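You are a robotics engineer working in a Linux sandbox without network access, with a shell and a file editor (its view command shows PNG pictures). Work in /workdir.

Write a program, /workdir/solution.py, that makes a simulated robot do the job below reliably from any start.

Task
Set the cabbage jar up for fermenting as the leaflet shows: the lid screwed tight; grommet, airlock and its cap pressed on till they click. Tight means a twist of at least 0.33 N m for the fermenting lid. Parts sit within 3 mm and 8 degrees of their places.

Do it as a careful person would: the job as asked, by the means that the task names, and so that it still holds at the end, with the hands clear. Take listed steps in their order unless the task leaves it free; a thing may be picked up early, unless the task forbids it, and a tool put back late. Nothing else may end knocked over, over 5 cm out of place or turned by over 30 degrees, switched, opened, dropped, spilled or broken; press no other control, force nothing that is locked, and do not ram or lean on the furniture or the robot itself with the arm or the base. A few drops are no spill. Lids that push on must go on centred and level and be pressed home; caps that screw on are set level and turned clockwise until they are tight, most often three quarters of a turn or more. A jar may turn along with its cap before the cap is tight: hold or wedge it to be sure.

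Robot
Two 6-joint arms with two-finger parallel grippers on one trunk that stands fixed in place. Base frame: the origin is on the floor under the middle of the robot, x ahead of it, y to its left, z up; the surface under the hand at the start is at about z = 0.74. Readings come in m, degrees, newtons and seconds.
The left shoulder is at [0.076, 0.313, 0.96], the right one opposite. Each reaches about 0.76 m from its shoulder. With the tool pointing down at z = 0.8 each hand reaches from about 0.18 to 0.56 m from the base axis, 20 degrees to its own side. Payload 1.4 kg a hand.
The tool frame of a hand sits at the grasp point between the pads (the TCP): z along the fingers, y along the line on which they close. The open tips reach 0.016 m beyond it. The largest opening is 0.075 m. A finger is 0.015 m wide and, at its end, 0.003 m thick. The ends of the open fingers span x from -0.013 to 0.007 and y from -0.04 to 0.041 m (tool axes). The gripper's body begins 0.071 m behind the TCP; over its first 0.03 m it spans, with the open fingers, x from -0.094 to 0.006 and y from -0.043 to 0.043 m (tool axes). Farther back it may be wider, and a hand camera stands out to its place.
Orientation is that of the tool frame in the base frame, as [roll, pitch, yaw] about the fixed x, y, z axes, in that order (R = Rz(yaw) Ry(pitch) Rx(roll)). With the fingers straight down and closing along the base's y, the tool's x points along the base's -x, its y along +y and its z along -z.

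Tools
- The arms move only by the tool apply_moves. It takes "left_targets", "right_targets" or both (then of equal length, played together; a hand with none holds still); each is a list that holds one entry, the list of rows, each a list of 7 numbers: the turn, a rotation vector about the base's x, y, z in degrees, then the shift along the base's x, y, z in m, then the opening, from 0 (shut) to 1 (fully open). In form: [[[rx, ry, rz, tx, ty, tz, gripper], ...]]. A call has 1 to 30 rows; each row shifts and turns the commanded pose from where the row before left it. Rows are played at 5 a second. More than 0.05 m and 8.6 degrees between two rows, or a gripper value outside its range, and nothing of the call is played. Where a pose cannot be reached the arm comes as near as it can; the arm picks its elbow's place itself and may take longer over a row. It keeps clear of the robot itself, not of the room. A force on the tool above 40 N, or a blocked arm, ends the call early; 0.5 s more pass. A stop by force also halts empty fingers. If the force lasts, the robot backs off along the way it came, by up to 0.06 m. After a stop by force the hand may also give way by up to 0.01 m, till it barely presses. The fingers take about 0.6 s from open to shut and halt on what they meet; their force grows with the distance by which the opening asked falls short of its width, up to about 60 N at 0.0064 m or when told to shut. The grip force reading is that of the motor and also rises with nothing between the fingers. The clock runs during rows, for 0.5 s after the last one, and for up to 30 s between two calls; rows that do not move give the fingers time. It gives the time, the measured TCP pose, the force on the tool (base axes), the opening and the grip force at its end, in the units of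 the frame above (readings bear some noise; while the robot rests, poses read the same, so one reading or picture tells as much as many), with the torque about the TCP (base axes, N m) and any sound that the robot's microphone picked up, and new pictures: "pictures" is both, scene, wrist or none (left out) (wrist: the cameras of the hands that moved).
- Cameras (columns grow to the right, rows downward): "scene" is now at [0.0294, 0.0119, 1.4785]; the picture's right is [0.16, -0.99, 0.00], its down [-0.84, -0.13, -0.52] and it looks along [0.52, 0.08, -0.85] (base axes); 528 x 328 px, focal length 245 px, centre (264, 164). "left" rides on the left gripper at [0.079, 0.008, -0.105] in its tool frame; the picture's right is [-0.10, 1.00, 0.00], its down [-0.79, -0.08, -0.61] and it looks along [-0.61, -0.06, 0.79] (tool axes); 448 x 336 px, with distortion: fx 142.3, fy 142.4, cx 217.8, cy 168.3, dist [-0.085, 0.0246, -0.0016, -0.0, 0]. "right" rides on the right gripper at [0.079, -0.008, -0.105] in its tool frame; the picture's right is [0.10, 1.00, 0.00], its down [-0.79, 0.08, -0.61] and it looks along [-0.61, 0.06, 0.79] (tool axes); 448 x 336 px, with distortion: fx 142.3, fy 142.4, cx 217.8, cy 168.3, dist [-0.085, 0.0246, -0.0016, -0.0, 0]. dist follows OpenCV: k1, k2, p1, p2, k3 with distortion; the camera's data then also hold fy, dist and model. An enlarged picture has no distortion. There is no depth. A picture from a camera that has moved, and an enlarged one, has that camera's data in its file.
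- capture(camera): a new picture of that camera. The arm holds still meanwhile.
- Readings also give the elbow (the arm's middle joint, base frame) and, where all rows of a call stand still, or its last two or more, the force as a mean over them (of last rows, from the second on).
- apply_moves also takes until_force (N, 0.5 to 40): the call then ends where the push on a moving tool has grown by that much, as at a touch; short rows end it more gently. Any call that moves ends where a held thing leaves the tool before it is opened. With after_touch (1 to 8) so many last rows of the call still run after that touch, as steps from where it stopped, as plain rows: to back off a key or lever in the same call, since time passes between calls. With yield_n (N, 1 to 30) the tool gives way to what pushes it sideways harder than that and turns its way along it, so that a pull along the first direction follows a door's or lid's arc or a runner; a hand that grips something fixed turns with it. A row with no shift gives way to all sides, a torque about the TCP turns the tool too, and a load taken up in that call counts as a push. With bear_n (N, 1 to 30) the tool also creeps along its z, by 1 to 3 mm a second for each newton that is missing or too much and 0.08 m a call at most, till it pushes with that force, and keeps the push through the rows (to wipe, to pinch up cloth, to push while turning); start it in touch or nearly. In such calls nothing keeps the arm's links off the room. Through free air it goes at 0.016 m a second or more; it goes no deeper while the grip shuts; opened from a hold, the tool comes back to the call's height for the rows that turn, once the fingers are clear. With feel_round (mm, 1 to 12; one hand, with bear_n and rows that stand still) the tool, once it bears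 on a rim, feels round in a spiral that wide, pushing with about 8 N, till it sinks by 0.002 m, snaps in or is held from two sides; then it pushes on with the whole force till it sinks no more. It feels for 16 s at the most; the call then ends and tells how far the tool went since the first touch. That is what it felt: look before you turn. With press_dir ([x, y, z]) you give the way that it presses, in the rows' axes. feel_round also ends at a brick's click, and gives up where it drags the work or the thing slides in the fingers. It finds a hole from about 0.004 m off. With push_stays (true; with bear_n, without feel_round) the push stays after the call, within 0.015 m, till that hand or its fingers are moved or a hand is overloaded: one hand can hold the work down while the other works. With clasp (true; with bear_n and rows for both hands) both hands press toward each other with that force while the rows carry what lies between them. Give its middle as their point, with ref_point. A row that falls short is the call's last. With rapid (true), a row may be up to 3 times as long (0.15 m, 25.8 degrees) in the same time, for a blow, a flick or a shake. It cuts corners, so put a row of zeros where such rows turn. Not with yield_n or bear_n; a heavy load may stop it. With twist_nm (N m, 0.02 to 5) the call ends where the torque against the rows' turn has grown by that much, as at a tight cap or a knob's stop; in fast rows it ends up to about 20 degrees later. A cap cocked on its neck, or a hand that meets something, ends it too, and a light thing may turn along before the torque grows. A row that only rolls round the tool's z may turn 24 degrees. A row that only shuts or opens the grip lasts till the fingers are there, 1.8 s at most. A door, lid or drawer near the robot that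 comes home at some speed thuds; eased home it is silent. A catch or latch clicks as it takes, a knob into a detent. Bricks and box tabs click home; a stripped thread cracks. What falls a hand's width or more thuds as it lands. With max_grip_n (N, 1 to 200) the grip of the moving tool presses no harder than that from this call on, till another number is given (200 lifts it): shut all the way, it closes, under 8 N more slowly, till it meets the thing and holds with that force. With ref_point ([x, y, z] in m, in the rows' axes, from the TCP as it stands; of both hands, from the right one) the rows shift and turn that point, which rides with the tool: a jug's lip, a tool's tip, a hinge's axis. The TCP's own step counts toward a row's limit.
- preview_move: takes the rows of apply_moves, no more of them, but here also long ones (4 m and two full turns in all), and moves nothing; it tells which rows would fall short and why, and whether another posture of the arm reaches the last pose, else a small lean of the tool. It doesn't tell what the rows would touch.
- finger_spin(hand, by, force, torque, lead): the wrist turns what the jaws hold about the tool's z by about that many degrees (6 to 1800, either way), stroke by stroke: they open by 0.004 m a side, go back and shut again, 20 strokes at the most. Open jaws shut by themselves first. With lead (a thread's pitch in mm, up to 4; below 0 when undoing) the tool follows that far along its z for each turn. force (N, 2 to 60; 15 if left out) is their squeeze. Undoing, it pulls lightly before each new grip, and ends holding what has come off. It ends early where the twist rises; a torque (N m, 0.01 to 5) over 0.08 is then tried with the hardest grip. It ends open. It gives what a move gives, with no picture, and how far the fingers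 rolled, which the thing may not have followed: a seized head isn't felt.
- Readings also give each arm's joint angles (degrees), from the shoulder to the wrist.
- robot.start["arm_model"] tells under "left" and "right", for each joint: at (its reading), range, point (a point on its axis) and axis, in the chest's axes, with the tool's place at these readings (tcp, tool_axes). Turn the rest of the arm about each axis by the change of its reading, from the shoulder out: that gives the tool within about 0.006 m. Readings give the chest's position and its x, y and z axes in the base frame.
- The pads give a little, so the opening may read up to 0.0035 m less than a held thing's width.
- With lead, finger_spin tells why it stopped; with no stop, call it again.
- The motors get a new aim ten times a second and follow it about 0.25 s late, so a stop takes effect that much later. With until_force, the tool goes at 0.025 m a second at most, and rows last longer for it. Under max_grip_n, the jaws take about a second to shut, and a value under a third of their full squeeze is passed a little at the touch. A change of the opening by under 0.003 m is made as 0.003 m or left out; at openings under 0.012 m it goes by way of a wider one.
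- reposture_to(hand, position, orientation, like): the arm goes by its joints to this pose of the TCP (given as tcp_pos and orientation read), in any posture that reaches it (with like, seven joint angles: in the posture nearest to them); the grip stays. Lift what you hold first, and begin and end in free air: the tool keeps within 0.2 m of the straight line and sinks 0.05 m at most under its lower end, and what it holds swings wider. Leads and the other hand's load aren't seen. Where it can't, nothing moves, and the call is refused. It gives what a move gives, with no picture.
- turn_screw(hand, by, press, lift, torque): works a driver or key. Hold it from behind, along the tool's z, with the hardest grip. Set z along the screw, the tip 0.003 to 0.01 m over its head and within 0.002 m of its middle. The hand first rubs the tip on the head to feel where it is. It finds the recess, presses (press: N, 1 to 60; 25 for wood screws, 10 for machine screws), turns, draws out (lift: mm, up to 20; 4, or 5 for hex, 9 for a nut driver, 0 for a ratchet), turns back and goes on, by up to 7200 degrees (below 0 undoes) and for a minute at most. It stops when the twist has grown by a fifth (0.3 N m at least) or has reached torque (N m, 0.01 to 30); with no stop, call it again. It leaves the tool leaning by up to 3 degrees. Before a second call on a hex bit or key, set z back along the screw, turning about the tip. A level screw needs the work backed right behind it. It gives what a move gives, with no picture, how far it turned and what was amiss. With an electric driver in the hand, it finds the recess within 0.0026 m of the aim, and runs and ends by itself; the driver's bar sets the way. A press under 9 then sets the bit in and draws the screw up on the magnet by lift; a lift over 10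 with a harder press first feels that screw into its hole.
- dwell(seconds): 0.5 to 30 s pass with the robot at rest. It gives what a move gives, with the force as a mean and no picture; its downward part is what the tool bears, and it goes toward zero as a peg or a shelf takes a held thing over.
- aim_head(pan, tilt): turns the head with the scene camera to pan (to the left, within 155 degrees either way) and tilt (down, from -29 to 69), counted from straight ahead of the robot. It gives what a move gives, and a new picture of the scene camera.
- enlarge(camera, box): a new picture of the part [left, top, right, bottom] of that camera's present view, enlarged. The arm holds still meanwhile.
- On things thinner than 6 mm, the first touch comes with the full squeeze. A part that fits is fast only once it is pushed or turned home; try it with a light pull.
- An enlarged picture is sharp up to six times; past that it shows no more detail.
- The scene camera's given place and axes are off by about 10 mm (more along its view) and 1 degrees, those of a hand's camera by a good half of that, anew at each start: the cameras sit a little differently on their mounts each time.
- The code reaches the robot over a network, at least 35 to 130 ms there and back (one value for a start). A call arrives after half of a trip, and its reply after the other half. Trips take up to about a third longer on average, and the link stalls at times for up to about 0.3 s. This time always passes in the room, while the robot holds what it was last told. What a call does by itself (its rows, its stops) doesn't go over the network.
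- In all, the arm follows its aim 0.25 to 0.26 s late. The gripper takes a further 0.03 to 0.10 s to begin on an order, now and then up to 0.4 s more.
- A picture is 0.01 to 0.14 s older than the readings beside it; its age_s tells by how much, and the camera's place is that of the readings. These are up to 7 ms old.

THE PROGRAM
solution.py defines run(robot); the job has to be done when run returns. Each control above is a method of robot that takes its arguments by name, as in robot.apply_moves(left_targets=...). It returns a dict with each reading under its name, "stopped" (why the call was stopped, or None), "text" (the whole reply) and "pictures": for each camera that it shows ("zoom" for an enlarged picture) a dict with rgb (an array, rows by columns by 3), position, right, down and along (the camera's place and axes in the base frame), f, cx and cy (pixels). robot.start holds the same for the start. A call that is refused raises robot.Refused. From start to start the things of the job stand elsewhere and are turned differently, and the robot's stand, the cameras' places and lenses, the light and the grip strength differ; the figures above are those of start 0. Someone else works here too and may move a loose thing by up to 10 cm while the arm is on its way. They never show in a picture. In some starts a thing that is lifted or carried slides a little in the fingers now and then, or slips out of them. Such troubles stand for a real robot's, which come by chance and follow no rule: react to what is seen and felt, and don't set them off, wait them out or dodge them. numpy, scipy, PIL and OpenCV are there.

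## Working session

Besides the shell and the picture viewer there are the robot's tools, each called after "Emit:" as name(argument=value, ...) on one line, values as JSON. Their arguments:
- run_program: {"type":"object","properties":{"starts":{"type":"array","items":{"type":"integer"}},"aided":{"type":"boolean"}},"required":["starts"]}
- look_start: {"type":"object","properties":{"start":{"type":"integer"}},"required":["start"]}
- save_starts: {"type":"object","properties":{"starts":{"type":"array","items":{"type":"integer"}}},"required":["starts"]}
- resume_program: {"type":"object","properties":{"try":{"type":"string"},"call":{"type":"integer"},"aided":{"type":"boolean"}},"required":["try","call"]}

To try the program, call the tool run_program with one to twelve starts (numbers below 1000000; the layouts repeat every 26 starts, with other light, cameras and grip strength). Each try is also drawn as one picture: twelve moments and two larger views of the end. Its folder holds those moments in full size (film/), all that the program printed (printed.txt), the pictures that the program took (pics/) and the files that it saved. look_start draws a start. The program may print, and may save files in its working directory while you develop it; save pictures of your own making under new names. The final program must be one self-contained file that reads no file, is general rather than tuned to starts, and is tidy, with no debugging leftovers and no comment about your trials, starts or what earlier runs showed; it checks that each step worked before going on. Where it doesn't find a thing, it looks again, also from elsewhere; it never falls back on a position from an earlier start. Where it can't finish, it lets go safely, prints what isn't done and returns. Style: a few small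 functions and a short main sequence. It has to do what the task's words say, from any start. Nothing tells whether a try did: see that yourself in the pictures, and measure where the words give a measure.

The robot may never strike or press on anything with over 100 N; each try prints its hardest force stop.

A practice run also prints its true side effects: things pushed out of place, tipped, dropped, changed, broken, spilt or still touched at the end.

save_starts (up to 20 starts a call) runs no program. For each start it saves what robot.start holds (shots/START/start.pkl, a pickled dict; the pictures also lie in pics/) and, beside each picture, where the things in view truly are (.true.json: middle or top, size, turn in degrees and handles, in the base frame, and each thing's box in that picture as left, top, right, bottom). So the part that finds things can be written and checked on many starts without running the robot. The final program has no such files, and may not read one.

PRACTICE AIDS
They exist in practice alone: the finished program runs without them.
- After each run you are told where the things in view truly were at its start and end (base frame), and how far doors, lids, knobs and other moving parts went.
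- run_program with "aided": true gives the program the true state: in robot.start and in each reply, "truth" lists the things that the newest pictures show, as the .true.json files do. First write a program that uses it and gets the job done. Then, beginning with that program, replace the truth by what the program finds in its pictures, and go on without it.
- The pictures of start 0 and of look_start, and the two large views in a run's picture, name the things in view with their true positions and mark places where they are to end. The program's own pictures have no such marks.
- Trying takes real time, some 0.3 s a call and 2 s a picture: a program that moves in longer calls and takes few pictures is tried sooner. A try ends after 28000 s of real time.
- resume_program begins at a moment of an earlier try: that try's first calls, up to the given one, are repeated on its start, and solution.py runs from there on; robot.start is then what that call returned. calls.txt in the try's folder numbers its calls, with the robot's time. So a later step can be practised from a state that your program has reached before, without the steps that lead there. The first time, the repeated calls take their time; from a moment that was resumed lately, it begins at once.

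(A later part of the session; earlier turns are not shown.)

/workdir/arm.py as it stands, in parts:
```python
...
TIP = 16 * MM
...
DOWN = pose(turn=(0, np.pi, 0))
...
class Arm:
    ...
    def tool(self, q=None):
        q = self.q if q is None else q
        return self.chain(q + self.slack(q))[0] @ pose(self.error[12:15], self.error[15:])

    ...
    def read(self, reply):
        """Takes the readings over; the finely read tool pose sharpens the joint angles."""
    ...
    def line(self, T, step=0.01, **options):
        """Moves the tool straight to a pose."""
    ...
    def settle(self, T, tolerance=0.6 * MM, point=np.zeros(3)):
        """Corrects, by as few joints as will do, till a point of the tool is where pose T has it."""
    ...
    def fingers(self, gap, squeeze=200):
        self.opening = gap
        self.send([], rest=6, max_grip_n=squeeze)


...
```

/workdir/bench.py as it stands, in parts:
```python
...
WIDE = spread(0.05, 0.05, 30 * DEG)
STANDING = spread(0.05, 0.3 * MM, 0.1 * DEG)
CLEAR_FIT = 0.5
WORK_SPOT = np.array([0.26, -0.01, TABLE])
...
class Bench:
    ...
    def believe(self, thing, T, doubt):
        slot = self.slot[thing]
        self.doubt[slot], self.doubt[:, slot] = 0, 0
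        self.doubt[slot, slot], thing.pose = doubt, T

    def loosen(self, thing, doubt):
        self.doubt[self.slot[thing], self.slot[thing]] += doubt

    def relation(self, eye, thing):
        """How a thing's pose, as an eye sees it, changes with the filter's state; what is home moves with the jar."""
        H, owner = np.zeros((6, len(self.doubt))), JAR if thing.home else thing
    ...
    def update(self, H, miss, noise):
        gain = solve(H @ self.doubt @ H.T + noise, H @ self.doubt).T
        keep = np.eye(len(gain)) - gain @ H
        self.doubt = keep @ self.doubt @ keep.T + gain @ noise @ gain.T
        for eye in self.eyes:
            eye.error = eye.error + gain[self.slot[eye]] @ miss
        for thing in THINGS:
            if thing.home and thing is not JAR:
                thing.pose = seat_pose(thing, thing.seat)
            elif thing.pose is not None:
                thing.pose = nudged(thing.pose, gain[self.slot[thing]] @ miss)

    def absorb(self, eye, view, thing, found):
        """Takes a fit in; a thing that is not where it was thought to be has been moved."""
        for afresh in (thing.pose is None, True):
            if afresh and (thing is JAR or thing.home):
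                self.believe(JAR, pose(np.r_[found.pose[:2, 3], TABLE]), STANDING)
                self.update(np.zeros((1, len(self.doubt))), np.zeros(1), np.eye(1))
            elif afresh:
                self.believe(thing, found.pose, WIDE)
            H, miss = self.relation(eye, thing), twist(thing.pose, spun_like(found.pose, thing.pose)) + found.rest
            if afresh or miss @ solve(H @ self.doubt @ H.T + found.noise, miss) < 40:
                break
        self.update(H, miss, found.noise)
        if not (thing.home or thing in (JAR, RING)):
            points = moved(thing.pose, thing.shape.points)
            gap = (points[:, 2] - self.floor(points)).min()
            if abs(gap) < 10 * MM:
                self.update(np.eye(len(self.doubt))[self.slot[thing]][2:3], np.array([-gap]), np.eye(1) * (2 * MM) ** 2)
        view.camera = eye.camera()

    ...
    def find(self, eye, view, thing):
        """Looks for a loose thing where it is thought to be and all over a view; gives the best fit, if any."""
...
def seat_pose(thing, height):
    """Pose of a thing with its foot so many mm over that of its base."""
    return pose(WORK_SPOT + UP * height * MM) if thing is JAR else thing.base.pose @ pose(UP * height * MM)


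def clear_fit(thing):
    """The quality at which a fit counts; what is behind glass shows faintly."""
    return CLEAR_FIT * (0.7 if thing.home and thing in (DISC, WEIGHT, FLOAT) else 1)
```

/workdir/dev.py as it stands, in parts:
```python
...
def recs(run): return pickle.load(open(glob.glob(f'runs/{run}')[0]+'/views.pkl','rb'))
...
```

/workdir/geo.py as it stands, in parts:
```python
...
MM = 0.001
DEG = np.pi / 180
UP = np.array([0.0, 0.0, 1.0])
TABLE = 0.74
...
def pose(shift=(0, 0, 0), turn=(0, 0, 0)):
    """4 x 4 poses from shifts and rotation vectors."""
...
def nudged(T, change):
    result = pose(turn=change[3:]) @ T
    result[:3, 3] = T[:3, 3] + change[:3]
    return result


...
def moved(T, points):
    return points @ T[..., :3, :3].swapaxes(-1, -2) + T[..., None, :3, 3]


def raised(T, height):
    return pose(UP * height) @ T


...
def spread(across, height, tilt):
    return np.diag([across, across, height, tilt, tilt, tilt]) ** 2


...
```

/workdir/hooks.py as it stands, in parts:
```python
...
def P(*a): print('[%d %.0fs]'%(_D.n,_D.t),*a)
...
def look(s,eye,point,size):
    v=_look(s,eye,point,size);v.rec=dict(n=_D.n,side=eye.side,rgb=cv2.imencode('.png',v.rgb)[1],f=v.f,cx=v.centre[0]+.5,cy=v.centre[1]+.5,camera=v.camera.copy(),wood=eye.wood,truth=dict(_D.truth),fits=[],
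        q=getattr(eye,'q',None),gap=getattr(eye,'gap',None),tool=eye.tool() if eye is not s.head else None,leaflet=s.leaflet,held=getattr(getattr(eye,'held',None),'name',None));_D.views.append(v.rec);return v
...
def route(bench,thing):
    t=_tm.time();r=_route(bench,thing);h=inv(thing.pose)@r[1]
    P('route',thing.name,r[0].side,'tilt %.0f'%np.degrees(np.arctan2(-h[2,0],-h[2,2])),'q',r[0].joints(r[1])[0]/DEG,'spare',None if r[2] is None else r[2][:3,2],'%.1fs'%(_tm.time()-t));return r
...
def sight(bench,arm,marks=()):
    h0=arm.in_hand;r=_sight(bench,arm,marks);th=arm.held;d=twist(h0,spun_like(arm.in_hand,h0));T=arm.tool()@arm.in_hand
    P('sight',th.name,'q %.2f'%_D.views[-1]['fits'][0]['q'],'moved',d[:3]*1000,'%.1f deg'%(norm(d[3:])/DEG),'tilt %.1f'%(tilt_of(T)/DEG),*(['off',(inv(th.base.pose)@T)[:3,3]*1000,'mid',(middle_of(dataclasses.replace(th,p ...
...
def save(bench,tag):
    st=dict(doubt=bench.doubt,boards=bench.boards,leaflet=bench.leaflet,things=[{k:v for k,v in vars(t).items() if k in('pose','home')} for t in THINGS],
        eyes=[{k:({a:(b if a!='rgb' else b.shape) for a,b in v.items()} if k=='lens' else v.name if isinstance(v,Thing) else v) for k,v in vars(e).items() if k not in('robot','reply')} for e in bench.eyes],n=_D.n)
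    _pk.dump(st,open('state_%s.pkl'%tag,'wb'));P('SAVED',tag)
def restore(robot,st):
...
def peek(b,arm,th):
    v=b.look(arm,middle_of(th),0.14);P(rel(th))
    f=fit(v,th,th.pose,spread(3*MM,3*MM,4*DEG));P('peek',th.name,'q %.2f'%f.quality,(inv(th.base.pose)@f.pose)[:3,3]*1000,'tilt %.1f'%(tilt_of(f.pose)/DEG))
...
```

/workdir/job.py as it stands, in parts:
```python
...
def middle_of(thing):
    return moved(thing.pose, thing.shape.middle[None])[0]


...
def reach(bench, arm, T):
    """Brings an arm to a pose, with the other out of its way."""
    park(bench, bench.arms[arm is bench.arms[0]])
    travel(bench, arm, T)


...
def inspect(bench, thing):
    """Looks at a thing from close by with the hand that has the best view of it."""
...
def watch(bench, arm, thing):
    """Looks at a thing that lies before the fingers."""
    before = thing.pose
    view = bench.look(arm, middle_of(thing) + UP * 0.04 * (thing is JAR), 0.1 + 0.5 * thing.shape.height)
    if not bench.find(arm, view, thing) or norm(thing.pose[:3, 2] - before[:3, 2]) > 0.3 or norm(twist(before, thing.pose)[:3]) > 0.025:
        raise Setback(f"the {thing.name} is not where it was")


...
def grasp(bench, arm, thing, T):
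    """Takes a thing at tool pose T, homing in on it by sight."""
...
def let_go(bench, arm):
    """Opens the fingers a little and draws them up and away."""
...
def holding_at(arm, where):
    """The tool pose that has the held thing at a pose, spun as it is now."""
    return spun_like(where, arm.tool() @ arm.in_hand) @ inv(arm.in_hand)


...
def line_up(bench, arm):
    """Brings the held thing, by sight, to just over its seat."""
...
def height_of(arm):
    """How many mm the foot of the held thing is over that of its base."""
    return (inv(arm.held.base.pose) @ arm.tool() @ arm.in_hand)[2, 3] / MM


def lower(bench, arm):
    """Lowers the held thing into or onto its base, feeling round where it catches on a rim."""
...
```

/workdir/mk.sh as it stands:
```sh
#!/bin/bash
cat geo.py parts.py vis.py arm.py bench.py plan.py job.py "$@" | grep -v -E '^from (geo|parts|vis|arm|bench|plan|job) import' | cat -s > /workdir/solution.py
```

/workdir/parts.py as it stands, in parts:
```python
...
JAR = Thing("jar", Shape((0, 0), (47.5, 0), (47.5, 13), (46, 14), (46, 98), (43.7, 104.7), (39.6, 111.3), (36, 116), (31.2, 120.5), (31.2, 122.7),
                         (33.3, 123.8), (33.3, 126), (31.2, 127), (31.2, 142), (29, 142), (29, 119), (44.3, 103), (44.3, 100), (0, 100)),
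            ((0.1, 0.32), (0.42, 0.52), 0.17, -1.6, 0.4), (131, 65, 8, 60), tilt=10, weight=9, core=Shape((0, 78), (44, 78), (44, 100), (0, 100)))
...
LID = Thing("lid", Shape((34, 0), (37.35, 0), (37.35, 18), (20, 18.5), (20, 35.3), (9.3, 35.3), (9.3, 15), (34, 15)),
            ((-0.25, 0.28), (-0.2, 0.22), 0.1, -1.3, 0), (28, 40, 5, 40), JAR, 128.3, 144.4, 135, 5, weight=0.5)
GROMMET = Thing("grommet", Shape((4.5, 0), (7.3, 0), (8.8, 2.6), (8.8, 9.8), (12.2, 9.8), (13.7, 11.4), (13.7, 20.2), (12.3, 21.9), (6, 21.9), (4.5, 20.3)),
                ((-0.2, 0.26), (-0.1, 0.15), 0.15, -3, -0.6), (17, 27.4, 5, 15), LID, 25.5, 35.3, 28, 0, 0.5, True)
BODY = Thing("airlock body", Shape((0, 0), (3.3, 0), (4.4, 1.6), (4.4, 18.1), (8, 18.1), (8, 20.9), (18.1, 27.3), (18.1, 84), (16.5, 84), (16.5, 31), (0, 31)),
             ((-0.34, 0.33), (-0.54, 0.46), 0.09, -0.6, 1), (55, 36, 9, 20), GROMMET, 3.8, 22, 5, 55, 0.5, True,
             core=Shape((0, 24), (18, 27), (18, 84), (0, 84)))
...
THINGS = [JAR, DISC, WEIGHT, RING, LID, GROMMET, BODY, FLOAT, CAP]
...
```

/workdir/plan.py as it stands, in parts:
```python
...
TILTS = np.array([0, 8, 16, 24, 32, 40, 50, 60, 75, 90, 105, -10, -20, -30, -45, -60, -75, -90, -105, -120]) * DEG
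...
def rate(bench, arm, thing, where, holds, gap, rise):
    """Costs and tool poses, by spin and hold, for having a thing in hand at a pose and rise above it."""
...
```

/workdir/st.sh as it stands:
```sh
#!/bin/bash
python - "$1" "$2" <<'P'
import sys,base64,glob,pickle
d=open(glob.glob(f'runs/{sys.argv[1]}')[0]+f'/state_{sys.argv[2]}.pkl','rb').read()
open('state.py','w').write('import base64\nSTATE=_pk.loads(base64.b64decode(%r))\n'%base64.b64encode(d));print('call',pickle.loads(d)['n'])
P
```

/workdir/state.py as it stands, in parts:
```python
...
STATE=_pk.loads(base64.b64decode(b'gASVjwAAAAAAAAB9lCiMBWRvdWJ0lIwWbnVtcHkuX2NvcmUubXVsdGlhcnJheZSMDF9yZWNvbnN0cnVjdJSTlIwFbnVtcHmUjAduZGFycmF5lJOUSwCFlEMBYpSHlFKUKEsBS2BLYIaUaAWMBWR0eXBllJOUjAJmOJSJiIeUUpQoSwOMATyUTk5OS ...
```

```bash
cd /workdir && cat job.py hooks.py exp/e8.py
```

```text
from geo import *
from parts import *
from vis import *
from arm import *
from bench import *
from plan import *

# ---------------------------------------------------------------- looking

def middle_of(thing):
    return moved(thing.pose, thing.shape.middle[None])[0]


def park(bench, arm):
    side = np.sign(arm.pivots[0, 1])
    T = pose((0.25, 0.42 * side, 0.87), UP * 25 * DEG * side) @ DOWN
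    if norm(twist(arm.tool(), T)[:3]) > 0.04:
        travel(bench, arm, T)


def reach(bench, arm, T):
    """Brings an arm to a pose, with the other out of its way."""
    park(bench, bench.arms[arm is bench.arms[0]])
    travel(bench, arm, T)


def fingertip(view, tip, knuckle):
    """The pixel of a finger's very end, which stands out dark before the table."""
    pixel = view.pixels(tip)
    way, corner = unit(pixel - view.pixels(knuckle)), np.maximum(pixel.astype(int) - 45, 0)
    patch = view.rgb[corner[1]:corner[1] + 90, corner[0]:corner[0] + 90] @ np.float32([1, 0, -0.5])
    patch = cv2.resize(cv2.GaussianBlur(patch, (0, 0), 0.8), None, fx=4, fy=4).clip(0, 255).astype(np.uint8)
    _, labels = cv2.connectedComponents(cv2.threshold(patch, 0, 1, cv2.THRESH_BINARY_INV | cv2.THRESH_OTSU)[1])
    finger = np.argwhere(labels == np.bincount(labels[-1], labels[-1] > 0).argmax())[:, ::-1] / 4 - 0.375 + corner
    return finger[finger @ way > (finger @ way).max() - 3].mean(0) + 1.5 * way


def calibrate(arm, bench):
    """Finds where a hand's camera sits from the fingertips that it sees, and how the table looks to it."""
    A, b = [], []
    for gap in (0.03, FULL_GAP):
        arm.fingers(gap)
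        view = bench.look(arm, arm.tool()[:3, 3], 0.1)
        arm.wood, view.camera = np.median(chroma(view.rgb)[:80], (0, 1))[:2] * 0.89, arm.mount
        for side in (-1, 1):
            tip = np.array([5 * MM, side * (arm.gap / 2 + 1.1 * MM), TIP])
            ray = view.ray(fingertip(view, tip, tip + np.array([0, 2 * side, -10]) * MM))
            A.append(np.eye(3) - np.outer(ray, ray))
            b.append(A[-1] @ (tip - arm.mount[:3, 3]))
    shift, residue = np.linalg.lstsq(np.vstack(A), np.hstack(b))[:2]
    if residue[0] < (2 * MM) ** 2:
        arm.mount = pose(shift) @ arm.mount
    return shift, residue ** 0.5


def survey(bench):
    """Finds the loose things with the head's camera."""
    for arm in bench.arms:
        park(bench, arm)
    bench.map_fittings()
    wanted = [thing for thing in THINGS if not thing.home]
    for x in (0.5, 0.28):
        views = [bench.look(bench.head, np.array([x, y, BOARD]), 0.33) for y in (0.33, 0.06, -0.21)]
        for thing in list(wanted):
            fits = [(found, view) for view in views for found in search(view, thing, bench.on_table) if found.quality > CLEAR_FIT]
            if fits:
                found, view = max(fits, key=lambda pair: pair[0].evidence)
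                bench.absorb(bench.head, view, thing, found)
                wanted.remove(thing)
        if not wanted:
            break
    return wanted


def inspect(bench, thing):
    """Looks at a thing from close by with the hand that has the best view of it."""
    middle = middle_of(thing) + UP * 0.06 * (thing is JAR)
    holds = pose(turn=np.outer(-TILTS[:6], (0, 1, 0))) @ DOWN @ pose(UP * -0.07)
    best = (HOPELESS,)
    for arm in bench.arms:
        cost, T = rate(bench, arm, None, pose(middle), holds, FULL_GAP, 0)
        cost += 3 - 3 * abs((T @ arm.mount)[..., :3, 2] @ thing.pose[:3, 2])
        if cost.min() < best[0]:
            best = cost.min(), arm, T[np.unravel_index(cost.argmin(), cost.shape)]
    if len(best) == 1:
        raise Setback(f"the {thing.name} is out of reach")
    arm = best[1]
    arm.opening = FULL_GAP
    reach(bench, arm, best[2])
    if not bench.find(arm, bench.look(arm, middle, 0.11 + 0.6 * thing.shape.height), thing):
        raise Setback(f"the {thing.name} is not where it was")


def watch(bench, arm, thing):
    """Looks at a thing that lies before the fingers."""
    before = thing.pose
    view = bench.look(arm, middle_of(thing) + UP * 0.04 * (thing is JAR), 0.1 + 0.5 * thing.shape.height)
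    if not bench.find(arm, view, thing) or norm(thing.pose[:3, 2] - before[:3, 2]) > 0.3 or norm(twist(before, thing.pose)[:3]) > 0.025:
        raise Setback(f"the {thing.name} is not where it was")


def sight(bench, arm, marks=()):
    """Looks at how a thing sits in the fingers, and at the marks below it."""
    thing, T = arm.held, arm.tool() @ arm.in_hand
    view = bench.look(arm, T[:3, 3] - UP * 0.015 if marks else moved(T, thing.shape.middle[None])[0], 0.14)
    A = lever(T[:3, 3] - arm.tool()[:3, 3])
    found = fit(view, thing, T, A @ spread(2 * MM, 2 * MM, 5 * DEG) @ A.T)
    if found.quality < CLEAR_FIT or abs(arm.gap - arm.grip_gap) > 3 * MM:
        raise Setback(f"the {thing.name} has slipped")
    arm.in_hand = inv(arm.tool()) @ found.pose
    view.hide(view.silhouette(thing.shape, found.pose))
    return [mark for mark in marks if bench.track(arm, view, mark)]


# ---------------------------------------------------------------- handling

TIGHT = 0.55


def grasp(bench, arm, thing, T):
    """Takes a thing at tool pose T, homing in on it by sight."""
    def aim():
        return spun_like(thing.pose, start) @ inv(start) @ T

    start, arm.opening = thing.pose, max(open_gap(thing), 0.055)
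    reach(bench, arm, raised(T, HOVER))
    watch(bench, arm, thing)
    arm.opening = open_gap(thing)
    arm.line(raised(aim(), 18 * MM))
    watch(bench, arm, thing)
    arm.line(aim(), 0.006)
    arm.settle(aim(), 1 * MM)
    arm.fingers(0, thing.grip[3])
    if abs(arm.gap - (thing.grip[1] - 1.5) * MM) > 4 * MM:
        raise Setback(f"the fingers missed the {thing.name}")
    arm.held, arm.in_hand, arm.grip_gap = thing, inv(arm.tool()) @ thing.pose, arm.gap
    arm.in_hand[1, 3] -= moved(arm.in_hand, UP[None] * thing.grip[0] * MM)[0, 1] + thing.aside * MM


def let_go(bench, arm):
    """Opens the fingers a little and draws them up and away."""
    thing, T = arm.held, arm.tool() @ arm.in_hand
    if thing is JAR:
        bench.believe(JAR, pose(np.r_[T[:2, 3], TABLE]), spread(5 * MM, 0.3 * MM, 0.1 * DEG))
    else:
        bench.believe(thing, T, spread(3 * MM, 3 * MM, 4 * DEG))
    arm.held = None
    arm.reset()
    arm.fingers(min(FULL_GAP, (thing.grip[1] + 7) * MM))
    arm.line(raised(arm.tool(), HOVER))


def holding_at(arm, where):
    """The tool pose that has the held thing at a pose, spun as it is now."""
    return spun_like(where, arm.tool() @ arm.in_hand) @ inv(arm.in_hand)


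def carry(bench, arm, where, rise):
    """Lifts the held thing and carries it to rise above a pose."""
    arm.line(raised(arm.tool(), HOVER))
    if arm.held is not JAR:
        sight(bench, arm)
    cost, T = rate(bench, arm, arm.held, where, inv(arm.in_hand)[None], arm.gap + 6 * MM, rise)
    if cost.min() > HOPELESS:
        raise Setback(f"the {arm.held.name} sits badly in the fingers")
    travel(bench, arm, raised(T[cost.argmin(), 0], rise))


def set_down(bench, arm, where):
    carry(bench, arm, where, 30 * MM)
    arm.line(holding_at(arm, where), 0.006)
    arm.line(holding_at(arm, raised(where, -3 * MM)), push=-UP * (arm.held.weight + 2), rest=2)
    let_go(bench, arm)


def line_up(bench, arm):
    """Brings the held thing, by sight, to just over its seat."""
    thing = arm.held
    carry(bench, arm, seat_pose(thing, thing.release), (thing.entry - thing.release + 30) * MM)
    bench.loosen(JAR, spread(1.5 * MM, 0, 0))
    for height in (12, 4, 4):
        if not sight(bench, arm, MARKS[thing]) and height == 12:
            raise Setback("the jar is not where it was")
        T = holding_at(arm, seat_pose(thing, thing.entry + height))
        if twist(arm.tool(), T)[2] < -3 * MM:
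            arm.line(T, 0.006)
        arm.settle(T, 0.5 * MM if height < 10 else 2 * MM, arm.in_hand[:3, 3])


def height_of(arm):
    """How many mm the foot of the held thing is over that of its base."""
    return (inv(arm.held.base.pose) @ arm.tool() @ arm.in_hand)[2, 3] / MM


def lower(bench, arm):
    """Lowers the held thing into or onto its base, feeling round where it catches on a rim."""
    thing = arm.held
    started = max(thing.release, thing.entry - 10)
    arm.line(holding_at(arm, seat_pose(thing, started)), 0.003, rest=1)
    if height_of(arm) > (thing.entry + started) / 2 + 1:
        arm.bear(4, feel_round=5)
    if height_of(arm) > thing.release + 12:
        arm.line(holding_at(arm, seat_pose(thing, thing.release + 8)), 0.005)
        arm.settle(holding_at(arm, seat_pose(thing, thing.release + 8)), 0.7 * MM, arm.in_hand[:3, 3])
    arm.line(holding_at(arm, seat_pose(thing, thing.release - 1)), 0.003, push=-UP, rest=1)


def turn_lid(arm, angle, press, **options):
    """Turns the held lid clockwise, bearing on it; gives the twist that is left on it, or None if the twist ended the turn."""
    centre = pose((arm.tool() @ arm.in_hand)[:3, 3])
    turns = pose(turn=np.outer(np.linspace(0, -angle, 2 + int(angle / (5 * DEG)))[1:], UP))
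    path, margin = arm.joints(centre @ turns @ inv(centre) @ arm.tool(), arm.q)
    try:
        arm.follow(path[np.minimum.accumulate(margin) > 0], push=-UP * press, **options)
    except Setback as stop:
        if "torque" not in str(stop):
            raise
        return None
    return arm.reply[arm.side + "_wrist_torque"][2]


def screw_down(bench, arm):
    """Screws the lid on, stroke by stroke, till it takes the twist that is asked, with some to spare."""
    for stroke in range(8):
        cost, T = rate(bench, arm, LID, LID.pose, grips(LID)[:1], open_gap(LID), HOVER)
        roll = arm.joints(T[:, 0])[0][:, 5]
        grasp(bench, arm, LID, T[np.argmin(cost[:, 0] + 20 * abs(roll - 90 * DEG)), 0])
        arm.fingers(0, 60)
        tight = False
        while arm.q[5] > -75 * DEG and not tight:
            if turn_lid(arm, min(arm.q[5] + 90 * DEG, 60 * DEG), 14, twist_nm=0.2) is None:
                twists = [turn_lid(arm, 7 * DEG, 22, rest=2)]
                tight = twists[0] > TIGHT
                arm.reset()
        let_go(bench, arm)
        if tight:
            return
    raise Setback("the lid does not get tight")
import pickle as _pk, time as _tm
np.set_printoptions(precision=1,suppress=True,linewidth=220,floatmode='fixed')
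NAMES=dict(zip(THINGS,['cabbage jar','press disc','stoneware weight','sealing ring','fermenting lid','rubber grommet','airlock body','airlock float','airlock cap']))
class _D: truth={};n=0;t=0;log=[];views=[];t0=_tm.time()
def P(*a): print('[%d %.0fs]'%(_D.n,_D.t),*a)
class Spy:
    def __init__(s,robot): s.r=robot;s.start=robot.start;s.Refused=robot.Refused;_D.truth.update({t['name']:t for t in robot.start.get('truth',[])})
    def __getattr__(s,name):
        def call(**k):
            _D.n+=1;r=getattr(s.r,name)(**k);_D.t=r.get('t',_D.t);_D.truth.update({t['name']:t for t in r.get('truth',[])})
            tail=r['text'].split('head pan')[-1].split('\n')[1:] if 'head pan' in r['text'] else []
            extra=[l for l in r['text'].split('\n') if 'sound' in l or 'heard' in l or 'microphone' in l]
            if (tail or extra) and name not in('aim_head',):P('   >>',name,' | '.join(dict.fromkeys(tail+extra))[:300])
            return r
        return call
def terr(thing,T=None):
    t=_D.truth.get(NAMES[thing]);T=thing.pose if T is None else T
    if not t:return ''
    return 'err %s tilt %.1f/%.0f'%((moved(T,thing.shape.middle[None])[0]-t['centre'])*1000,tilt_of(T)/DEG,t['tilt'])
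def rel(thing):
    t=_D.truth.get(NAMES[thing]);j=_D.truth.get(NAMES[JAR])
    return '' if not t else 'TRUE %s rel %s foot %.0f tilt %.0f yaw %.0f jar %s yaw %.0f'%(thing.name,(np.array(t['centre'][:2])-j['centre'][:2])*1000,(t['centre'][2]-thing.shape.height/2-TABLE)*1000,t['tilt'],t['yaw'],np.array(j['centre'])*1000,j['yaw'])
_look=Bench.look
def look(s,eye,point,size):
    v=_look(s,eye,point,size);v.rec=dict(n=_D.n,side=eye.side,rgb=cv2.imencode('.png',v.rgb)[1],f=v.f,cx=v.centre[0]+.5,cy=v.centre[1]+.5,camera=v.camera.copy(),wood=eye.wood,truth=dict(_D.truth),fits=[],
        q=getattr(eye,'q',None),gap=getattr(eye,'gap',None),tool=eye.tool() if eye is not s.head else None,leaflet=s.leaflet,held=getattr(getattr(eye,'held',None),'name',None));_D.views.append(v.rec);return v
Bench.look=look
_absorb=Bench.absorb
def absorb(s,eye,view,thing,found):
    before=thing.pose;cam=view.camera.copy();_absorb(s,eye,view,thing,found)
    d=twist(before,spun_like(thing.pose,before)) if before is not None else np.zeros(6)
    if (eye is not s.head and (norm(d[:3])>0.003 or found.quality<0.65)) or norm(d[:3])>0.012:P('  see',eye.side,thing.name,'q %.2f'%found.quality,'step %.1f'%(norm(d[:3])*1000),terr(thing))
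Bench.absorb=absorb
_fit=fit
def fit(view,thing,expected,doubt):
    f=_fit(view,thing,expected,doubt)
    if hasattr(view,'rec') and not getattr(_D,'searching',0):view.rec['fits'].append(dict(kind='fit',name=thing.name,camera=view.camera.copy(),expected=expected,doubt=doubt,pose=f.pose,q=f.quality,hidden=np.packbits(view.hidden>0)))
    return f
_search=search
def search(view,thing,allowed):
    _D.searching=1
    try:f=_search(view,thing,allowed)
    finally:_D.searching=0
    view.rec['fits']+=[dict(kind='search',name=thing.name,camera=view.camera.copy(),pose=g.pose,q=g.quality,hidden=np.packbits(view.hidden>0)) for g in f];return f
_route=route
def route(bench,thing):
    t=_tm.time();r=_route(bench,thing);h=inv(thing.pose)@r[1]
    P('route',thing.name,r[0].side,'tilt %.0f'%np.degrees(np.arctan2(-h[2,0],-h[2,2])),'q',r[0].joints(r[1])[0]/DEG,'spare',None if r[2] is None else r[2][:3,2],'%.1fs'%(_tm.time()-t));return r
route.__wrapped__=_route
_sight=sight
def sight(bench,arm,marks=()):
    h0=arm.in_hand;r=_sight(bench,arm,marks);th=arm.held;d=twist(h0,spun_like(arm.in_hand,h0));T=arm.tool()@arm.in_hand
    P('sight',th.name,'q %.2f'%_D.views[-1]['fits'][0]['q'],'moved',d[:3]*1000,'%.1f deg'%(norm(d[3:])/DEG),'tilt %.1f'%(tilt_of(T)/DEG),*(['off',(inv(th.base.pose)@T)[:3,3]*1000,'mid',(middle_of(dataclasses.replace(th,pose=T))-JAR.pose[:3,3])[:2]*1000,rel(th)] if marks else []));return r
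import dataclasses
def save(bench,tag):
    st=dict(doubt=bench.doubt,boards=bench.boards,leaflet=bench.leaflet,things=[{k:v for k,v in vars(t).items() if k in('pose','home')} for t in THINGS],
        eyes=[{k:({a:(b if a!='rgb' else b.shape) for a,b in v.items()} if k=='lens' else v.name if isinstance(v,Thing) else v) for k,v in vars(e).items() if k not in('robot','reply')} for e in bench.eyes],n=_D.n)
    _pk.dump(st,open('state_%s.pkl'%tag,'wb'));P('SAVED',tag)
def restore(robot,st):
    b=Bench.__new__(Bench);b.robot=robot;b.arms=[Arm.__new__(Arm),Arm.__new__(Arm)];b.head=Head();b.eyes=[*b.arms,b.head]
    for e,d in zip(b.eyes,st['eyes']):
        e.clicked=False;e.reply=robot.start;vars(e).update(d);e.robot=robot;e.lens['rgb']=np.zeros(e.lens['rgb'],np.uint8)
        if d.get('held'):e.held=[t for t in THINGS if t.name==d['held']][0]
    sizes=[len(e.DOUBT) for e in b.eyes]+[6]*len(THINGS);ends=np.cumsum(sizes);b.slot={o:slice(e-n,e) for o,n,e in zip(b.eyes+THINGS,sizes,ends)}
    b.doubt,b.boards,b.leaflet=st['doubt'],st['boards'],st['leaflet']
    for t,d in zip(THINGS,st['things']):vars(t).update(d)
    _D.n=st['n'];return b
def guarded(f):
    def run(robot):
        try:f(Spy(robot))
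        except Exception:
            import traceback;print(traceback.format_exc()[-900:])
        finally:_pk.dump(_D.views,open('views.pkl','wb'));P('real %.0f s, %d views'%(_tm.time()-_D.t0,len(_D.views)))
    return run
def peek(b,arm,th):
    v=b.look(arm,middle_of(th),0.14);P(rel(th))
    f=fit(v,th,th.pose,spread(3*MM,3*MM,4*DEG));P('peek',th.name,'q %.2f'%f.quality,(inv(th.base.pose)@f.pose)[:3,3]*1000,'tilt %.1f'%(tilt_of(f.pose)/DEG))
_turn=turn_lid
def turn_lid(arm,angle,press,**o):
    q=arm.q[5];r=_turn(arm,angle,press,**o);y=arm.reply
    if DEEP:arm.robot.enlarge(camera='scene',box=[200,150,360,250])
    P('turn %.0f of %.0f'%((q-arm.q[5])/DEG,angle/DEG),'->',r,'f',y[arm.side+'_contact_force'],[(_D.truth[NAMES[t]]['yaw'],np.round(np.array(_D.truth[NAMES[t]]['centre'])*1000).astype(int).tolist()) for t in (LID,JAR)] if DEEP else '');return r
DEEP=True
@guarded
def run(robot):
    b=restore(robot,STATE);arm=b.arms[0];let_go(b,arm);screw_down(b,arm);th=LID;peek(b,arm,th);th.home=True;th.pose=seat_pose(th,th.seat);save(b,'lid')
    th=GROMMET;inspect(b,th);arm,T,sp=route(b,th);grasp(b,arm,th,T);P('gap %.1f'%(arm.gap*1000));line_up(b,arm);save(b,'over')
    lower(b,arm);P('height %.1f'%height_of(arm))
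    for f in (10,20,30):
        arm.bear(f,15);P(f,'height %.1f'%height_of(arm),arm.clicked,arm.gap)
        if arm.clicked:break
    sight(b,arm,[LID]);let_go(b,arm);peek(b,arm,th);th.home=True;th.pose=seat_pose(th,th.seat);save(b,'grommet')
```

View /workdir/start0/pics/000_scene.png

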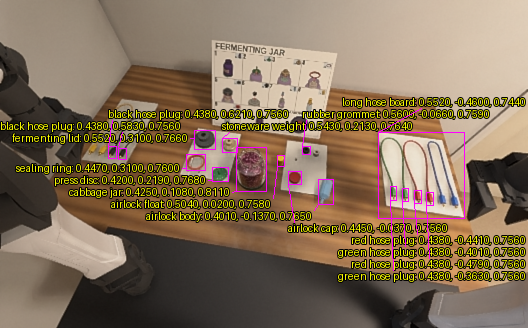

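```bash
cd /workdir && ls runs && ls runs/022_start0 && tail -50 runs/022_start0/printed.txt | cut -c1-230 && cat show.py && tail -30 runs/022_start0/calls.txt | cut -c1-200
```

```text
001_start0
003_start0
004_start0
005_start0
006_start0
007_start2
007_start3
007_start5
007_start6
007_start7
007_start9
008_start0
008_start7
008_start9
009_start0
010_start0
010_start3
011_start1
011_start10
011_start4
011_start5
011_start7
011_start8
012_start0
013_start0
014_start0
015_start0
016_start0
017_start0
018_start0
019_start0
020_start0
021_start0
022_start0
calls.txt
film
film.png
pics
printed.txt
solution.py
state_lid.pkl
views.pkl
[234 325s] turn 52 of 60 -> 0.08 f [2.1, -1.8, 10.7] [(84.0, [252, -21, 891]), (-11.0, [252, -21, 811])]
[236 328s] turn 54 of 60 -> 0.08 f [1.9, -1.6, 9.9] [(26.0, [252, -21, 890]), (-11.0, [252, -21, 811])]
[238 330s] turn 19 of 19 -> 0.09 f [1.3, -2.2, 12.3] [(7.0, [252, -21, 889]), (-11.0, [252, -21, 811])]
[250 356s]    >> apply_moves stopped in row 5 (left hand): the torque grew by the amount asked; the commanded pose is now the measured one
[252 357s] turn 7 of 60 -> None f [-0.6, 1.2, 3.4] [(0.0, [252, -21, 889]), (-11.0, [252, -21, 811])]
[254 359s] turn 7 of 7 -> 0.1 f [-3.2, 2.6, 19.0] [(-7.0, [252, -21, 889]), (-11.0, [252, -21, 811])]
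[256 362s]    >> apply_moves stopped in row 5 (left hand): the torque grew by the amount asked; the commanded pose is now the measured one
[258 362s] turn 15 of 60 -> None f [-1.2, 1.0, 1.8] [(-23.0, [253, -21, 889]), (-11.0, [252, -21, 811])]
[260 364s] turn 6 of 7 -> 0.08 f [-1.1, 2.7, 18.4] [(-29.0, [252, -21, 889]), (-11.0, [252, -21, 811])]
[262 366s]    >> apply_moves stopped in row 4 (left hand): the torque grew by the amount asked; the commanded pose is now the measured one
[264 367s] turn 5 of 60 -> None f [0.8, 1.5, 3.9] [(-35.0, [252, -21, 889]), (-11.0, [252, -21, 811])]
[266 369s] turn 7 of 7 -> 0.12 f [-3.3, 3.6, 16.8] [(-42.0, [252, -21, 888]), (-11.0, [252, -21, 811])]
[269 374s] turn 52 of 60 -> 0.14 f [3.8, -1.7, 12.0] [(-102.0, [252, -21, 887]), (-11.0, [252, -21, 811])]
[271 377s] turn 53 of 60 -> 0.11 f [1.8, -1.4, 10.3] [(-161.0, [252, -21, 886]), (-11.0, [252, -21, 811])]
[272 379s]    >> apply_moves stopped in row 6 (left hand): the torque grew by the amount asked; the commanded pose is now the measured one
[274 380s] turn 18 of 29 -> None f [0.7, -1.5, 0.4] [(-179.0, [247, -21, 886]), (-19.0, [247, -21, 811])]
[276 381s] turn 5 of 7 -> 0.44 f [1.8, -3.5, 17.8] [(176.0, [243, -21, 886]), (-24.0, [243, -21, 811])]
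[289 407s]    >> apply_moves stopped in row 3 (left hand): the torque grew by the amount asked; the commanded pose is now the measured one
[291 408s] turn 2 of 60 -> None f [-0.7, 0.6, -0.1] [(174.0, [245, -21, 886]), (-25.0, [245, -21, 811])]
[293 410s] turn 4 of 7 -> 0.5 f [-1.8, 3.8, 18.7] [(171.0, [248, -21, 886]), (-29.0, [248, -21, 811])]
[295 412s]    >> apply_moves stopped in row 4 (left hand): the torque grew by the amount asked; the commanded pose is now the measured one
[297 413s] turn 7 of 60 -> None f [-0.5, 0.3, 3.0] [(164.0, [253, -23, 886]), (-36.0, [253, -23, 811])]
[299 415s] turn 6 of 7 -> 0.25 f [0.9, 3.8, 18.0] [(158.0, [257, -24, 886]), (-42.0, [257, -24, 811])]
[301 417s]    >> apply_moves stopped in row 5 (left hand): the torque grew by the amount asked; the commanded pose is now the measured one
[303 418s] turn 9 of 60 -> None f [-1.0, 0.7, 0.0] [(149.0, [264, -26, 886]), (-51.0, [264, -26, 811])]
[305 420s] turn 5 of 7 -> 0.31 f [1.0, 4.0, 18.4] [(144.0, [268, -27, 886]), (-56.0, [268, -27, 811])]
[307 422s]    >> apply_moves stopped in row 4 (left hand): the torque grew by the amount asked; the commanded pose is now the measured one
[309 423s] turn 5 of 60 -> None f [0.1, 0.5, 2.0] [(138.0, [271, -28, 886]), (-62.0, [271, -28, 811])]
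[311 425s] turn 3 of 7 -> 0.62 f [-1.4, 3.0, 18.0] [(135.0, [274, -29, 886]), (-65.0, [274, -29, 811])]
[316 430s] TRUE lid rel [0.0 0.0] foot 128 tilt 0 yaw 135 jar [274.0 -29.0 811.0] yaw -65
[316 430s] peek lid q 0.75 [ 20.3  -9.7 130.1] tilt 1.3
[316 430s] SAVED lid
[319 439s]   see right grommet q 0.89 step 7.6 err [ 3.0 -3.7 -2.3] tilt 1.1/0
[319 439s] route grommet right tilt 24 q [23.9 61.1 59.2 37.5 86.6 -2.2] spare None 0.6s
[323 446s]   see right grommet q 0.89 step 3.5 err [ 2.9 -0.4 -2.0] tilt 1.2/0
[327 453s] gap 22.6
[329 455s] sight grommet q 0.71 moved [-1.3  1.0  2.5] 1.8 deg tilt 3.2
[331 458s] sight grommet q 0.74 moved [ 0.8 -0.1  2.2] 0.6 deg tilt 0.8 off [-2.0 -0.1 69.5] mid [-1.8 -0.0] TRUE grommet rel [-22.0   9.0] foot 200 tilt 2 yaw -11 jar [274.0 -29.0 811.0] yaw -65
Traceback (most recent call last):
  File "solution.py", line 1087, in run
    try:f(Spy(robot))
        ~^^^^^^^^^^^^
  File "solution.py", line 1106, in run
    th=GROMMET;inspect(b,th);arm,T,sp=route(b,th);grasp(b,arm,th,T);P('gap %.1f'%(arm.gap*1000));line_up(b,arm);save(b,'over')
                                                                                                 ~~~~~~~^^^^^^^
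  File "solution.py", line 966, in line_up
    raise Setback("the jar is not where it was")
<run_path>.Setback: the jar is not where it was

[331 458s] real 270 s, 12 views
import sys
from dev import *
ims=[]
for a in sys.argv[3:]:
    run,ns=a.split(':');R=recs(run)
    for n in ns.split(','):
        lo,hi=(n.split('-')*2)[:2] if '-' in n else (n,n)
        ims+=[shot(r,float(sys.argv[2])) for r in R if int(lo)<=r['n']<=int(hi)]
grid(ims,int(sys.argv[1]));print(len(ims))
302 418.2 s reposture_to
303 418.3 s enlarge
304 419.9 s apply_moves
305 420.0 s enlarge
306 420.9 s reposture_to
307 422.4 s apply_moves
308 423.2 s reposture_to
309 423.3 s enlarge
310 424.9 s apply_moves
311 425.0 s enlarge
312 425.9 s reposture_to
313 426.6 s reposture_to
314 428.6 s apply_moves
315 430.2 s apply_moves
316 430.3 s enlarge
317 435.0 s apply_moves
318 439.1 s apply_moves
319 439.3 s enlarge
320 442.9 s apply_moves
321 443.0 s enlarge
322 445.6 s apply_moves
323 445.7 s enlarge
324 448.6 s apply_moves
325 449.4 s apply_moves
326 450.2 s apply_moves
327 453.2 s apply_moves
328 454.8 s apply_moves
329 454.9 s enlarge
330 458.4 s apply_moves
331 458.4 s enlarge
```

```bash
cd /workdir && python - <<'E'
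import re
s=open('bench.py').read()
s=s.replace('''        self.doubt[slot, slot], thing.pose = doubt, T
''','''        self.doubt[slot, slot], thing.pose = doubt, T
        restack()

    def stand_jar(self, under, doubt):
        """Takes the jar to stand under a pose."""
        self.believe(JAR, pose(np.r_[under[:2, 3], TABLE]), spread(doubt, 0.3 * MM, 0.1 * DEG))
''')
s=s.replace('''        for thing in THINGS:
            if thing.home and thing is not JAR:
                thing.pose = seat_pose(thing, thing.seat)
            elif thing.pose is not None:
                thing.pose = nudged(thing.pose, gain[self.slot[thing]] @ miss)
''','''        for thing in THINGS:
            if thing.pose is not None:
                thing.pose = nudged(thing.pose, gain[self.slot[thing]] @ miss)
        restack()
''')
s=s.replace('''                self.believe(JAR, pose(np.r_[found.pose[:2, 3], TABLE]), STANDING)
                self.update(np.zeros((1, len(self.doubt))), np.zeros(1), np.eye(1))
''','''                self.stand_jar(found.pose, 0.05)
''')
s=s.replace("STANDING = spread(0.05, 0.3 * MM, 0.1 * DEG)\n","")
s=s.replace('''def clear_fit(''','''def restack():
    for thing in THINGS[1:]:
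        if thing.home:
            thing.pose = seat_pose(thing, thing.seat)


def clear_fit(''')
open('bench.py','w').write(s)
s=open('job.py').read()
s=s.replace("bench.believe(JAR, pose(np.r_[T[:2, 3], TABLE]), spread(5 * MM, 0.3 * MM, 0.1 * DEG))","bench.stand_jar(T, 5 * MM)")
s+='''

def press_home(bench, arm, thing, gap):
    """Presses on the top of a thing with the fingertips till it clicks."""
    holds = pose(UP * thing.shape.height) @ pose(turn=np.outer(-TILTS[:5], (0, 1, 0))) @ DOWN @ pose(UP * -TIP)
    cost, T = rate(bench, arm, None, raised(thing.pose, 6 * MM), holds, gap, 20 * MM)
    spin, tilt = np.unravel_index((cost + TILTS[:5] / (15 * DEG)).argmin(), cost.shape)
    arm.opening = gap
    reach(bench, arm, raised(T[spin, tilt], 15 * MM))
    watch(bench, arm, thing)
    top = pose(moved(thing.pose, holds[:1, :3, 3] * 0 + UP * thing.shape.height)[0]) @ pose(turn=Rotation.from_matrix(T[spin, tilt, :3, :3]).as_rotvec()) @ pose(UP * -TIP)
    arm.line(raised(top, 4 * MM), 0.005)
    arm.settle(raised(top, 4 * MM), 0.7 * MM, UP * TIP)
    arm.clicked = False
    for force in (3, 10, 17, 24, 30):
        arm.line(raised(top, -3 * MM), push=-UP * force, rest=2)
        P('press',force,'tip %.1f'%((inv(thing.base.pose)@arm.tool()@pose(UP*TIP))[2,3]/MM-thing.shape.height/MM),arm.reply[arm.side+'_contact_force'],arm.clicked)
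        if arm.clicked:
            break
    arm.line(raised(top, 30 * MM))
'''
open('job.py','w').write(s)
E
cat > exp/e9.py <<'E'
@guarded
def run(robot):
    b=restore(robot,STATE);arm=b.arms[0];b.loosen(JAR,spread(0.02,0,0));b.find(arm,b.look(arm,middle_of(LID),0.14),LID);P(JAR.pose[:3,3]*1000)
    th=GROMMET;th.grip=(17,27.4,5,6);inspect(b,th);arm,T,sp=route(b,th);grasp(b,arm,th,T);P('gap %.1f'%(arm.gap*1000));line_up(b,arm);save(b,'over')
    lower(b,arm);P('height %.1f'%height_of(arm));sight(b,arm,[LID])
    let_go(b,arm);peek(b,arm,th);save(b,'set')
    press_home(b,arm,th,0.015);arm.fingers(0.05);peek(b,arm,th);th.home=True;restack();save(b,'grommet')
    th=BODY;inspect(b,th);arm,T,sp=route(b,th);grasp(b,arm,th,T);P('gap %.1f'%(arm.gap*1000));save(b,'held');line_up(b,arm);save(b,'over2')
    lower(b,arm);P('height %.1f'%height_of(arm));sight(b,arm,[LID]);arm.clicked=False;save(b,'in')
    for force in (5,10,17,24,30):
        arm.line(holding_at(arm,seat_pose(th,th.seat-2)),push=-UP*force,rest=2);P(force,'height %.1f'%height_of(arm),arm.reply[arm.side+'_contact_force'],arm.clicked,arm.gap)
        if arm.clicked:break
    let_go(b,arm);peek(b,arm,th);th.home=True;restack();save(b,'body')
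E
./st.sh 022_start0 lid && ./mk.sh hooks.py state.py exp/e9.py
```

```text
call 316
```

Emit:
resume_program(try="022_start0", call=316, aided=true)

```text
start 0: the program ran to its end; ended at 461 s after 20 calls; force stops 0; side effects: kraut bung is still touched; picture: runs/023_start0/film.png
truly, at the start (base frame, m): cabbage jar middle [0.425, 0.108, 0.811], turned 18.0 degrees; press disc middle [0.42, 0.219, 0.768], turned 166.0 degrees; stoneware weight middle [0.543, 0.213, 0.764], turned -166.0 degrees; sealing ring middle [0.447, 0.31, 0.76], turned -90.0 degrees; airlock float middle [0.504, 0.02, 0.758], turned 168.0 degrees; fermenting lid middle [0.552, 0.31, 0.766], turned -90.0 degrees; rubber grommet middle [0.56, -0.066, 0.759], turned -40.0 degrees; airlock body middle [0.401, -0.137, 0.765], turned -102.0 degrees; airlock cap middle [0.445, -0.037, 0.756], turned 62.0 degrees; red hose plug middle [0.438, -0.441, 0.756], turned 5.0 degrees; green hose plug middle [0.438, -0.401, 0.756], turned -15.0 degrees; red hose plug middle [0.438, -0.479, 0.756], turned -19.0 degrees; green hose plug middle [0.438, -0.363, 0.756], turned 10.0 degrees; black hose plug middle [0.438, 0.583, 0.756], turned -37.0 degrees; black hose plug middle [0.438, 0.621, 0.756], turned 36.0 degrees; long hose board middle [0.552, -0.46, 0.744], turned -90.0 degrees
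truly, at the end (base frame, m): cabbage jar middle [0.274, -0.029, 0.811], turned -65.0 degrees; airlock float middle [0.504, 0.02, 0.758], turned 168.0 degrees; fermenting lid middle [0.274, -0.029, 0.886], turned 135.0 degrees; rubber grommet middle [0.31, -0.05, 0.946], turned -29.0 degrees; airlock body middle [0.401, -0.137, 0.765], turned -102.0 degrees; airlock cap middle [0.445, -0.037, 0.756], turned 62.0 degrees; black hose plug middle [0.438, 0.583, 0.756], turned -37.0 degrees; airlock board middle [0.502, -0.07, 0.753], turned -90.0 degrees; black hose plug middle [0.438, 0.621, 0.756], turned 36.0 degrees; jar weight board middle [0.502, 0.27, 0.748], turned -90.0 degrees; yellow hose plug middle [0.438, 0.659, 0.756], turned -13.0 degrees; yellow hose plug middle [0.438, 0.697, 0.756], turned 13.0 degrees; black hose middle [0.542, 0.602, 0.753]; green hose plug middle [0.438, -0.363, 0.756], turned 10.0 degrees; short hose board middle [0.552, 0.64, 0.744], turned -90.0 degrees; green hose plug middle [0.438, -0.401, 0.756], turned -15.0 degrees
[317 0s]   see left lid q 0.52 step 66.6 err [ 45.9 -16.3  -1.5] tilt 0.1/0
[317 0s] [320.2 -45.6 738.5]
[320 439s]   see right grommet q 0.91 step 10.6 err [ 2.2 -1.0 -2.7] tilt 1.1/0
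[320 439s] route grommet right tilt 24 q [23.9 61.0 59.2 37.6 85.9 -3.8] spare None 0.6s
[332 456s] gap 24.2
[334 458s] sight grommet q 0.77 moved [-2.1  0.6  2.3] 1.9 deg tilt 2.8
[336 461s] sight grommet q 0.81 moved [-0.7  0.1  1.2] 0.4 deg tilt 2.1 off [-5.3 -2.8 66.3] mid [-5.3 -2.2] TRUE grommet rel [ 36.0 -22.0] foot 195 tilt 2 yaw -29 jar [274.0 -29.0 811.0] yaw -65
Traceback (most recent call last):
  File "solution.py", line 1113, in run
    try:f(Spy(robot))
        ~^^^^^^^^^^^^
  File "solution.py", line 1132, in run
    th=GROMMET;th.grip=(17,27.4,5,6);inspect(b,th);arm,T,sp=route(b,th);grasp(b,arm,th,T);P('gap %.1f'%(arm.gap*1000));line_up(b,arm);save(b,'over')
                                                                                                                       ~~~~~~~^^^^^^^
  File "solution.py", line 973, in line_up
    raise Setback("the jar is not where it was")
<run_path>.Setback: the jar is not where it was

[336 461s] real 265 s, 6 views
```

```bash
cd /workdir && cat dev.py && python show.py 3 0.6 023_start0:317-336 && python - <<'E'
from dev import *
for r in recs('023_start0')[:1]:
    for f in r['fits']: print(f['kind'],f['name'],f['q'],f['pose'][:3,3]*1000)
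E
```

```text
from vis import *
import dataclasses,json,pickle,glob
from PIL import Image
np.set_printoptions(precision=2,suppress=True,linewidth=200)
NAMES=dict(zip(['cabbage jar','press disc','stoneware weight','sealing ring','fermenting lid','rubber grommet','airlock body','airlock float','airlock cap'],THINGS))
def load(f):
    c=json.load(open(f[:-4]+'.json'));c['rgb']=np.array(Image.open(f).convert('RGB'));return c
def draw(view,items,k=2):
    im=cv2.resize(view.rgb,None,fx=k,fy=k,interpolation=cv2.INTER_CUBIC)
    for shape,T in items:
        try:e=Edges(view,dataclasses.replace(WEIGHT,shape=shape),T,2)
        except OutOfSight:continue
        for u,w in zip(e.pixels,e.weight): cv2.circle(im,tuple(np.round(((u+.5)*k-.5)*16).astype(int)),6*k,(0,255,255) if w==1 else (255,0,255),-1,cv2.LINE_AA,4)
    return im
def crop(v,sh,T,size=200,k=3,text=''):
    im=draw(v,[(sh,T)],k);mid=moved(T,sh.middle[None])[0];u=np.clip((v.pixels(mid)*k).astype(int),0,v.size*k)
    h=min(599,int(np.hypot(sh.radius,sh.height/2)*v.scale(mid)*1.2*k))
    im=cv2.resize(np.pad(im,((600,600),(600,600),(0,0)))[u[1]+600-h:u[1]+600+h,u[0]+600-h:u[0]+600+h],(size,size),interpolation=cv2.INTER_AREA)
    cv2.putText(im,text,(2,12),0,0.4,(255,255,0),1,cv2.LINE_AA);return im
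def grid(ims,n,out='pics/a.png'):
    ims=list(ims)+[ims[0]*0]*(-len(ims)%n)
    Image.fromarray(np.vstack([np.hstack(ims[i:i+n]) for i in range(0,len(ims),n)])).save(out)
BY={t.name:t for t in THINGS};TN={t.name:n for n,t in NAMES.items()}
def recs(run): return pickle.load(open(glob.glob(f'runs/{run}')[0]+'/views.pkl','rb'))
def view_of(r,f=None):
    v=View(dict(r,rgb=cv2.imdecode(r['rgb'],1)),f['camera'] if f else r['camera'],r['wood'])
    if f:v.hidden=np.unpackbits(f['hidden'])[:v.hidden.size].reshape(v.hidden.shape).astype(np.float32)
    return v
def shot(r,k=1.5,like=None):
    v=view_of(r);im=cv2.resize(v.rgb if like is None else (v.likeness(like.colour)[...,None]*[255,255,255]).astype(np.uint8),None,fx=k,fy=k,interpolation=cv2.INTER_CUBIC);txt='%d %s '%(r['n'],r['side'])
    for f in r['fits']:
        if f['pose'] is None:continue
        v=view_of(r,f);txt+='%s %.2f '%(f['name'][-4:],f['q'])
        try:e=Edges(v,BY[f['name']],f['pose'],2)
        except OutOfSight:continue
        for u,w in zip(e.pixels,e.weight): cv2.circle(im,tuple(np.round(((u+.5)*k-.5)*16).astype(int)),11,(0,255,255) if w==1 else (255,0,255),-1,cv2.LINE_AA,4)
    im=cv2.resize(im,(int(448*k),int(336*k)),interpolation=cv2.INTER_AREA)
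    for c,t in(((0,0,0),3),((255,255,0),1)):cv2.putText(im,txt,(2,14),0,0.45,c,t,cv2.LINE_AA)
    return im
6
fit lid 0.3740920490466026 [270.2  -25.26 868.09]
search lid 0.5154441566375456 [353.67 -59.52 751.33]
```

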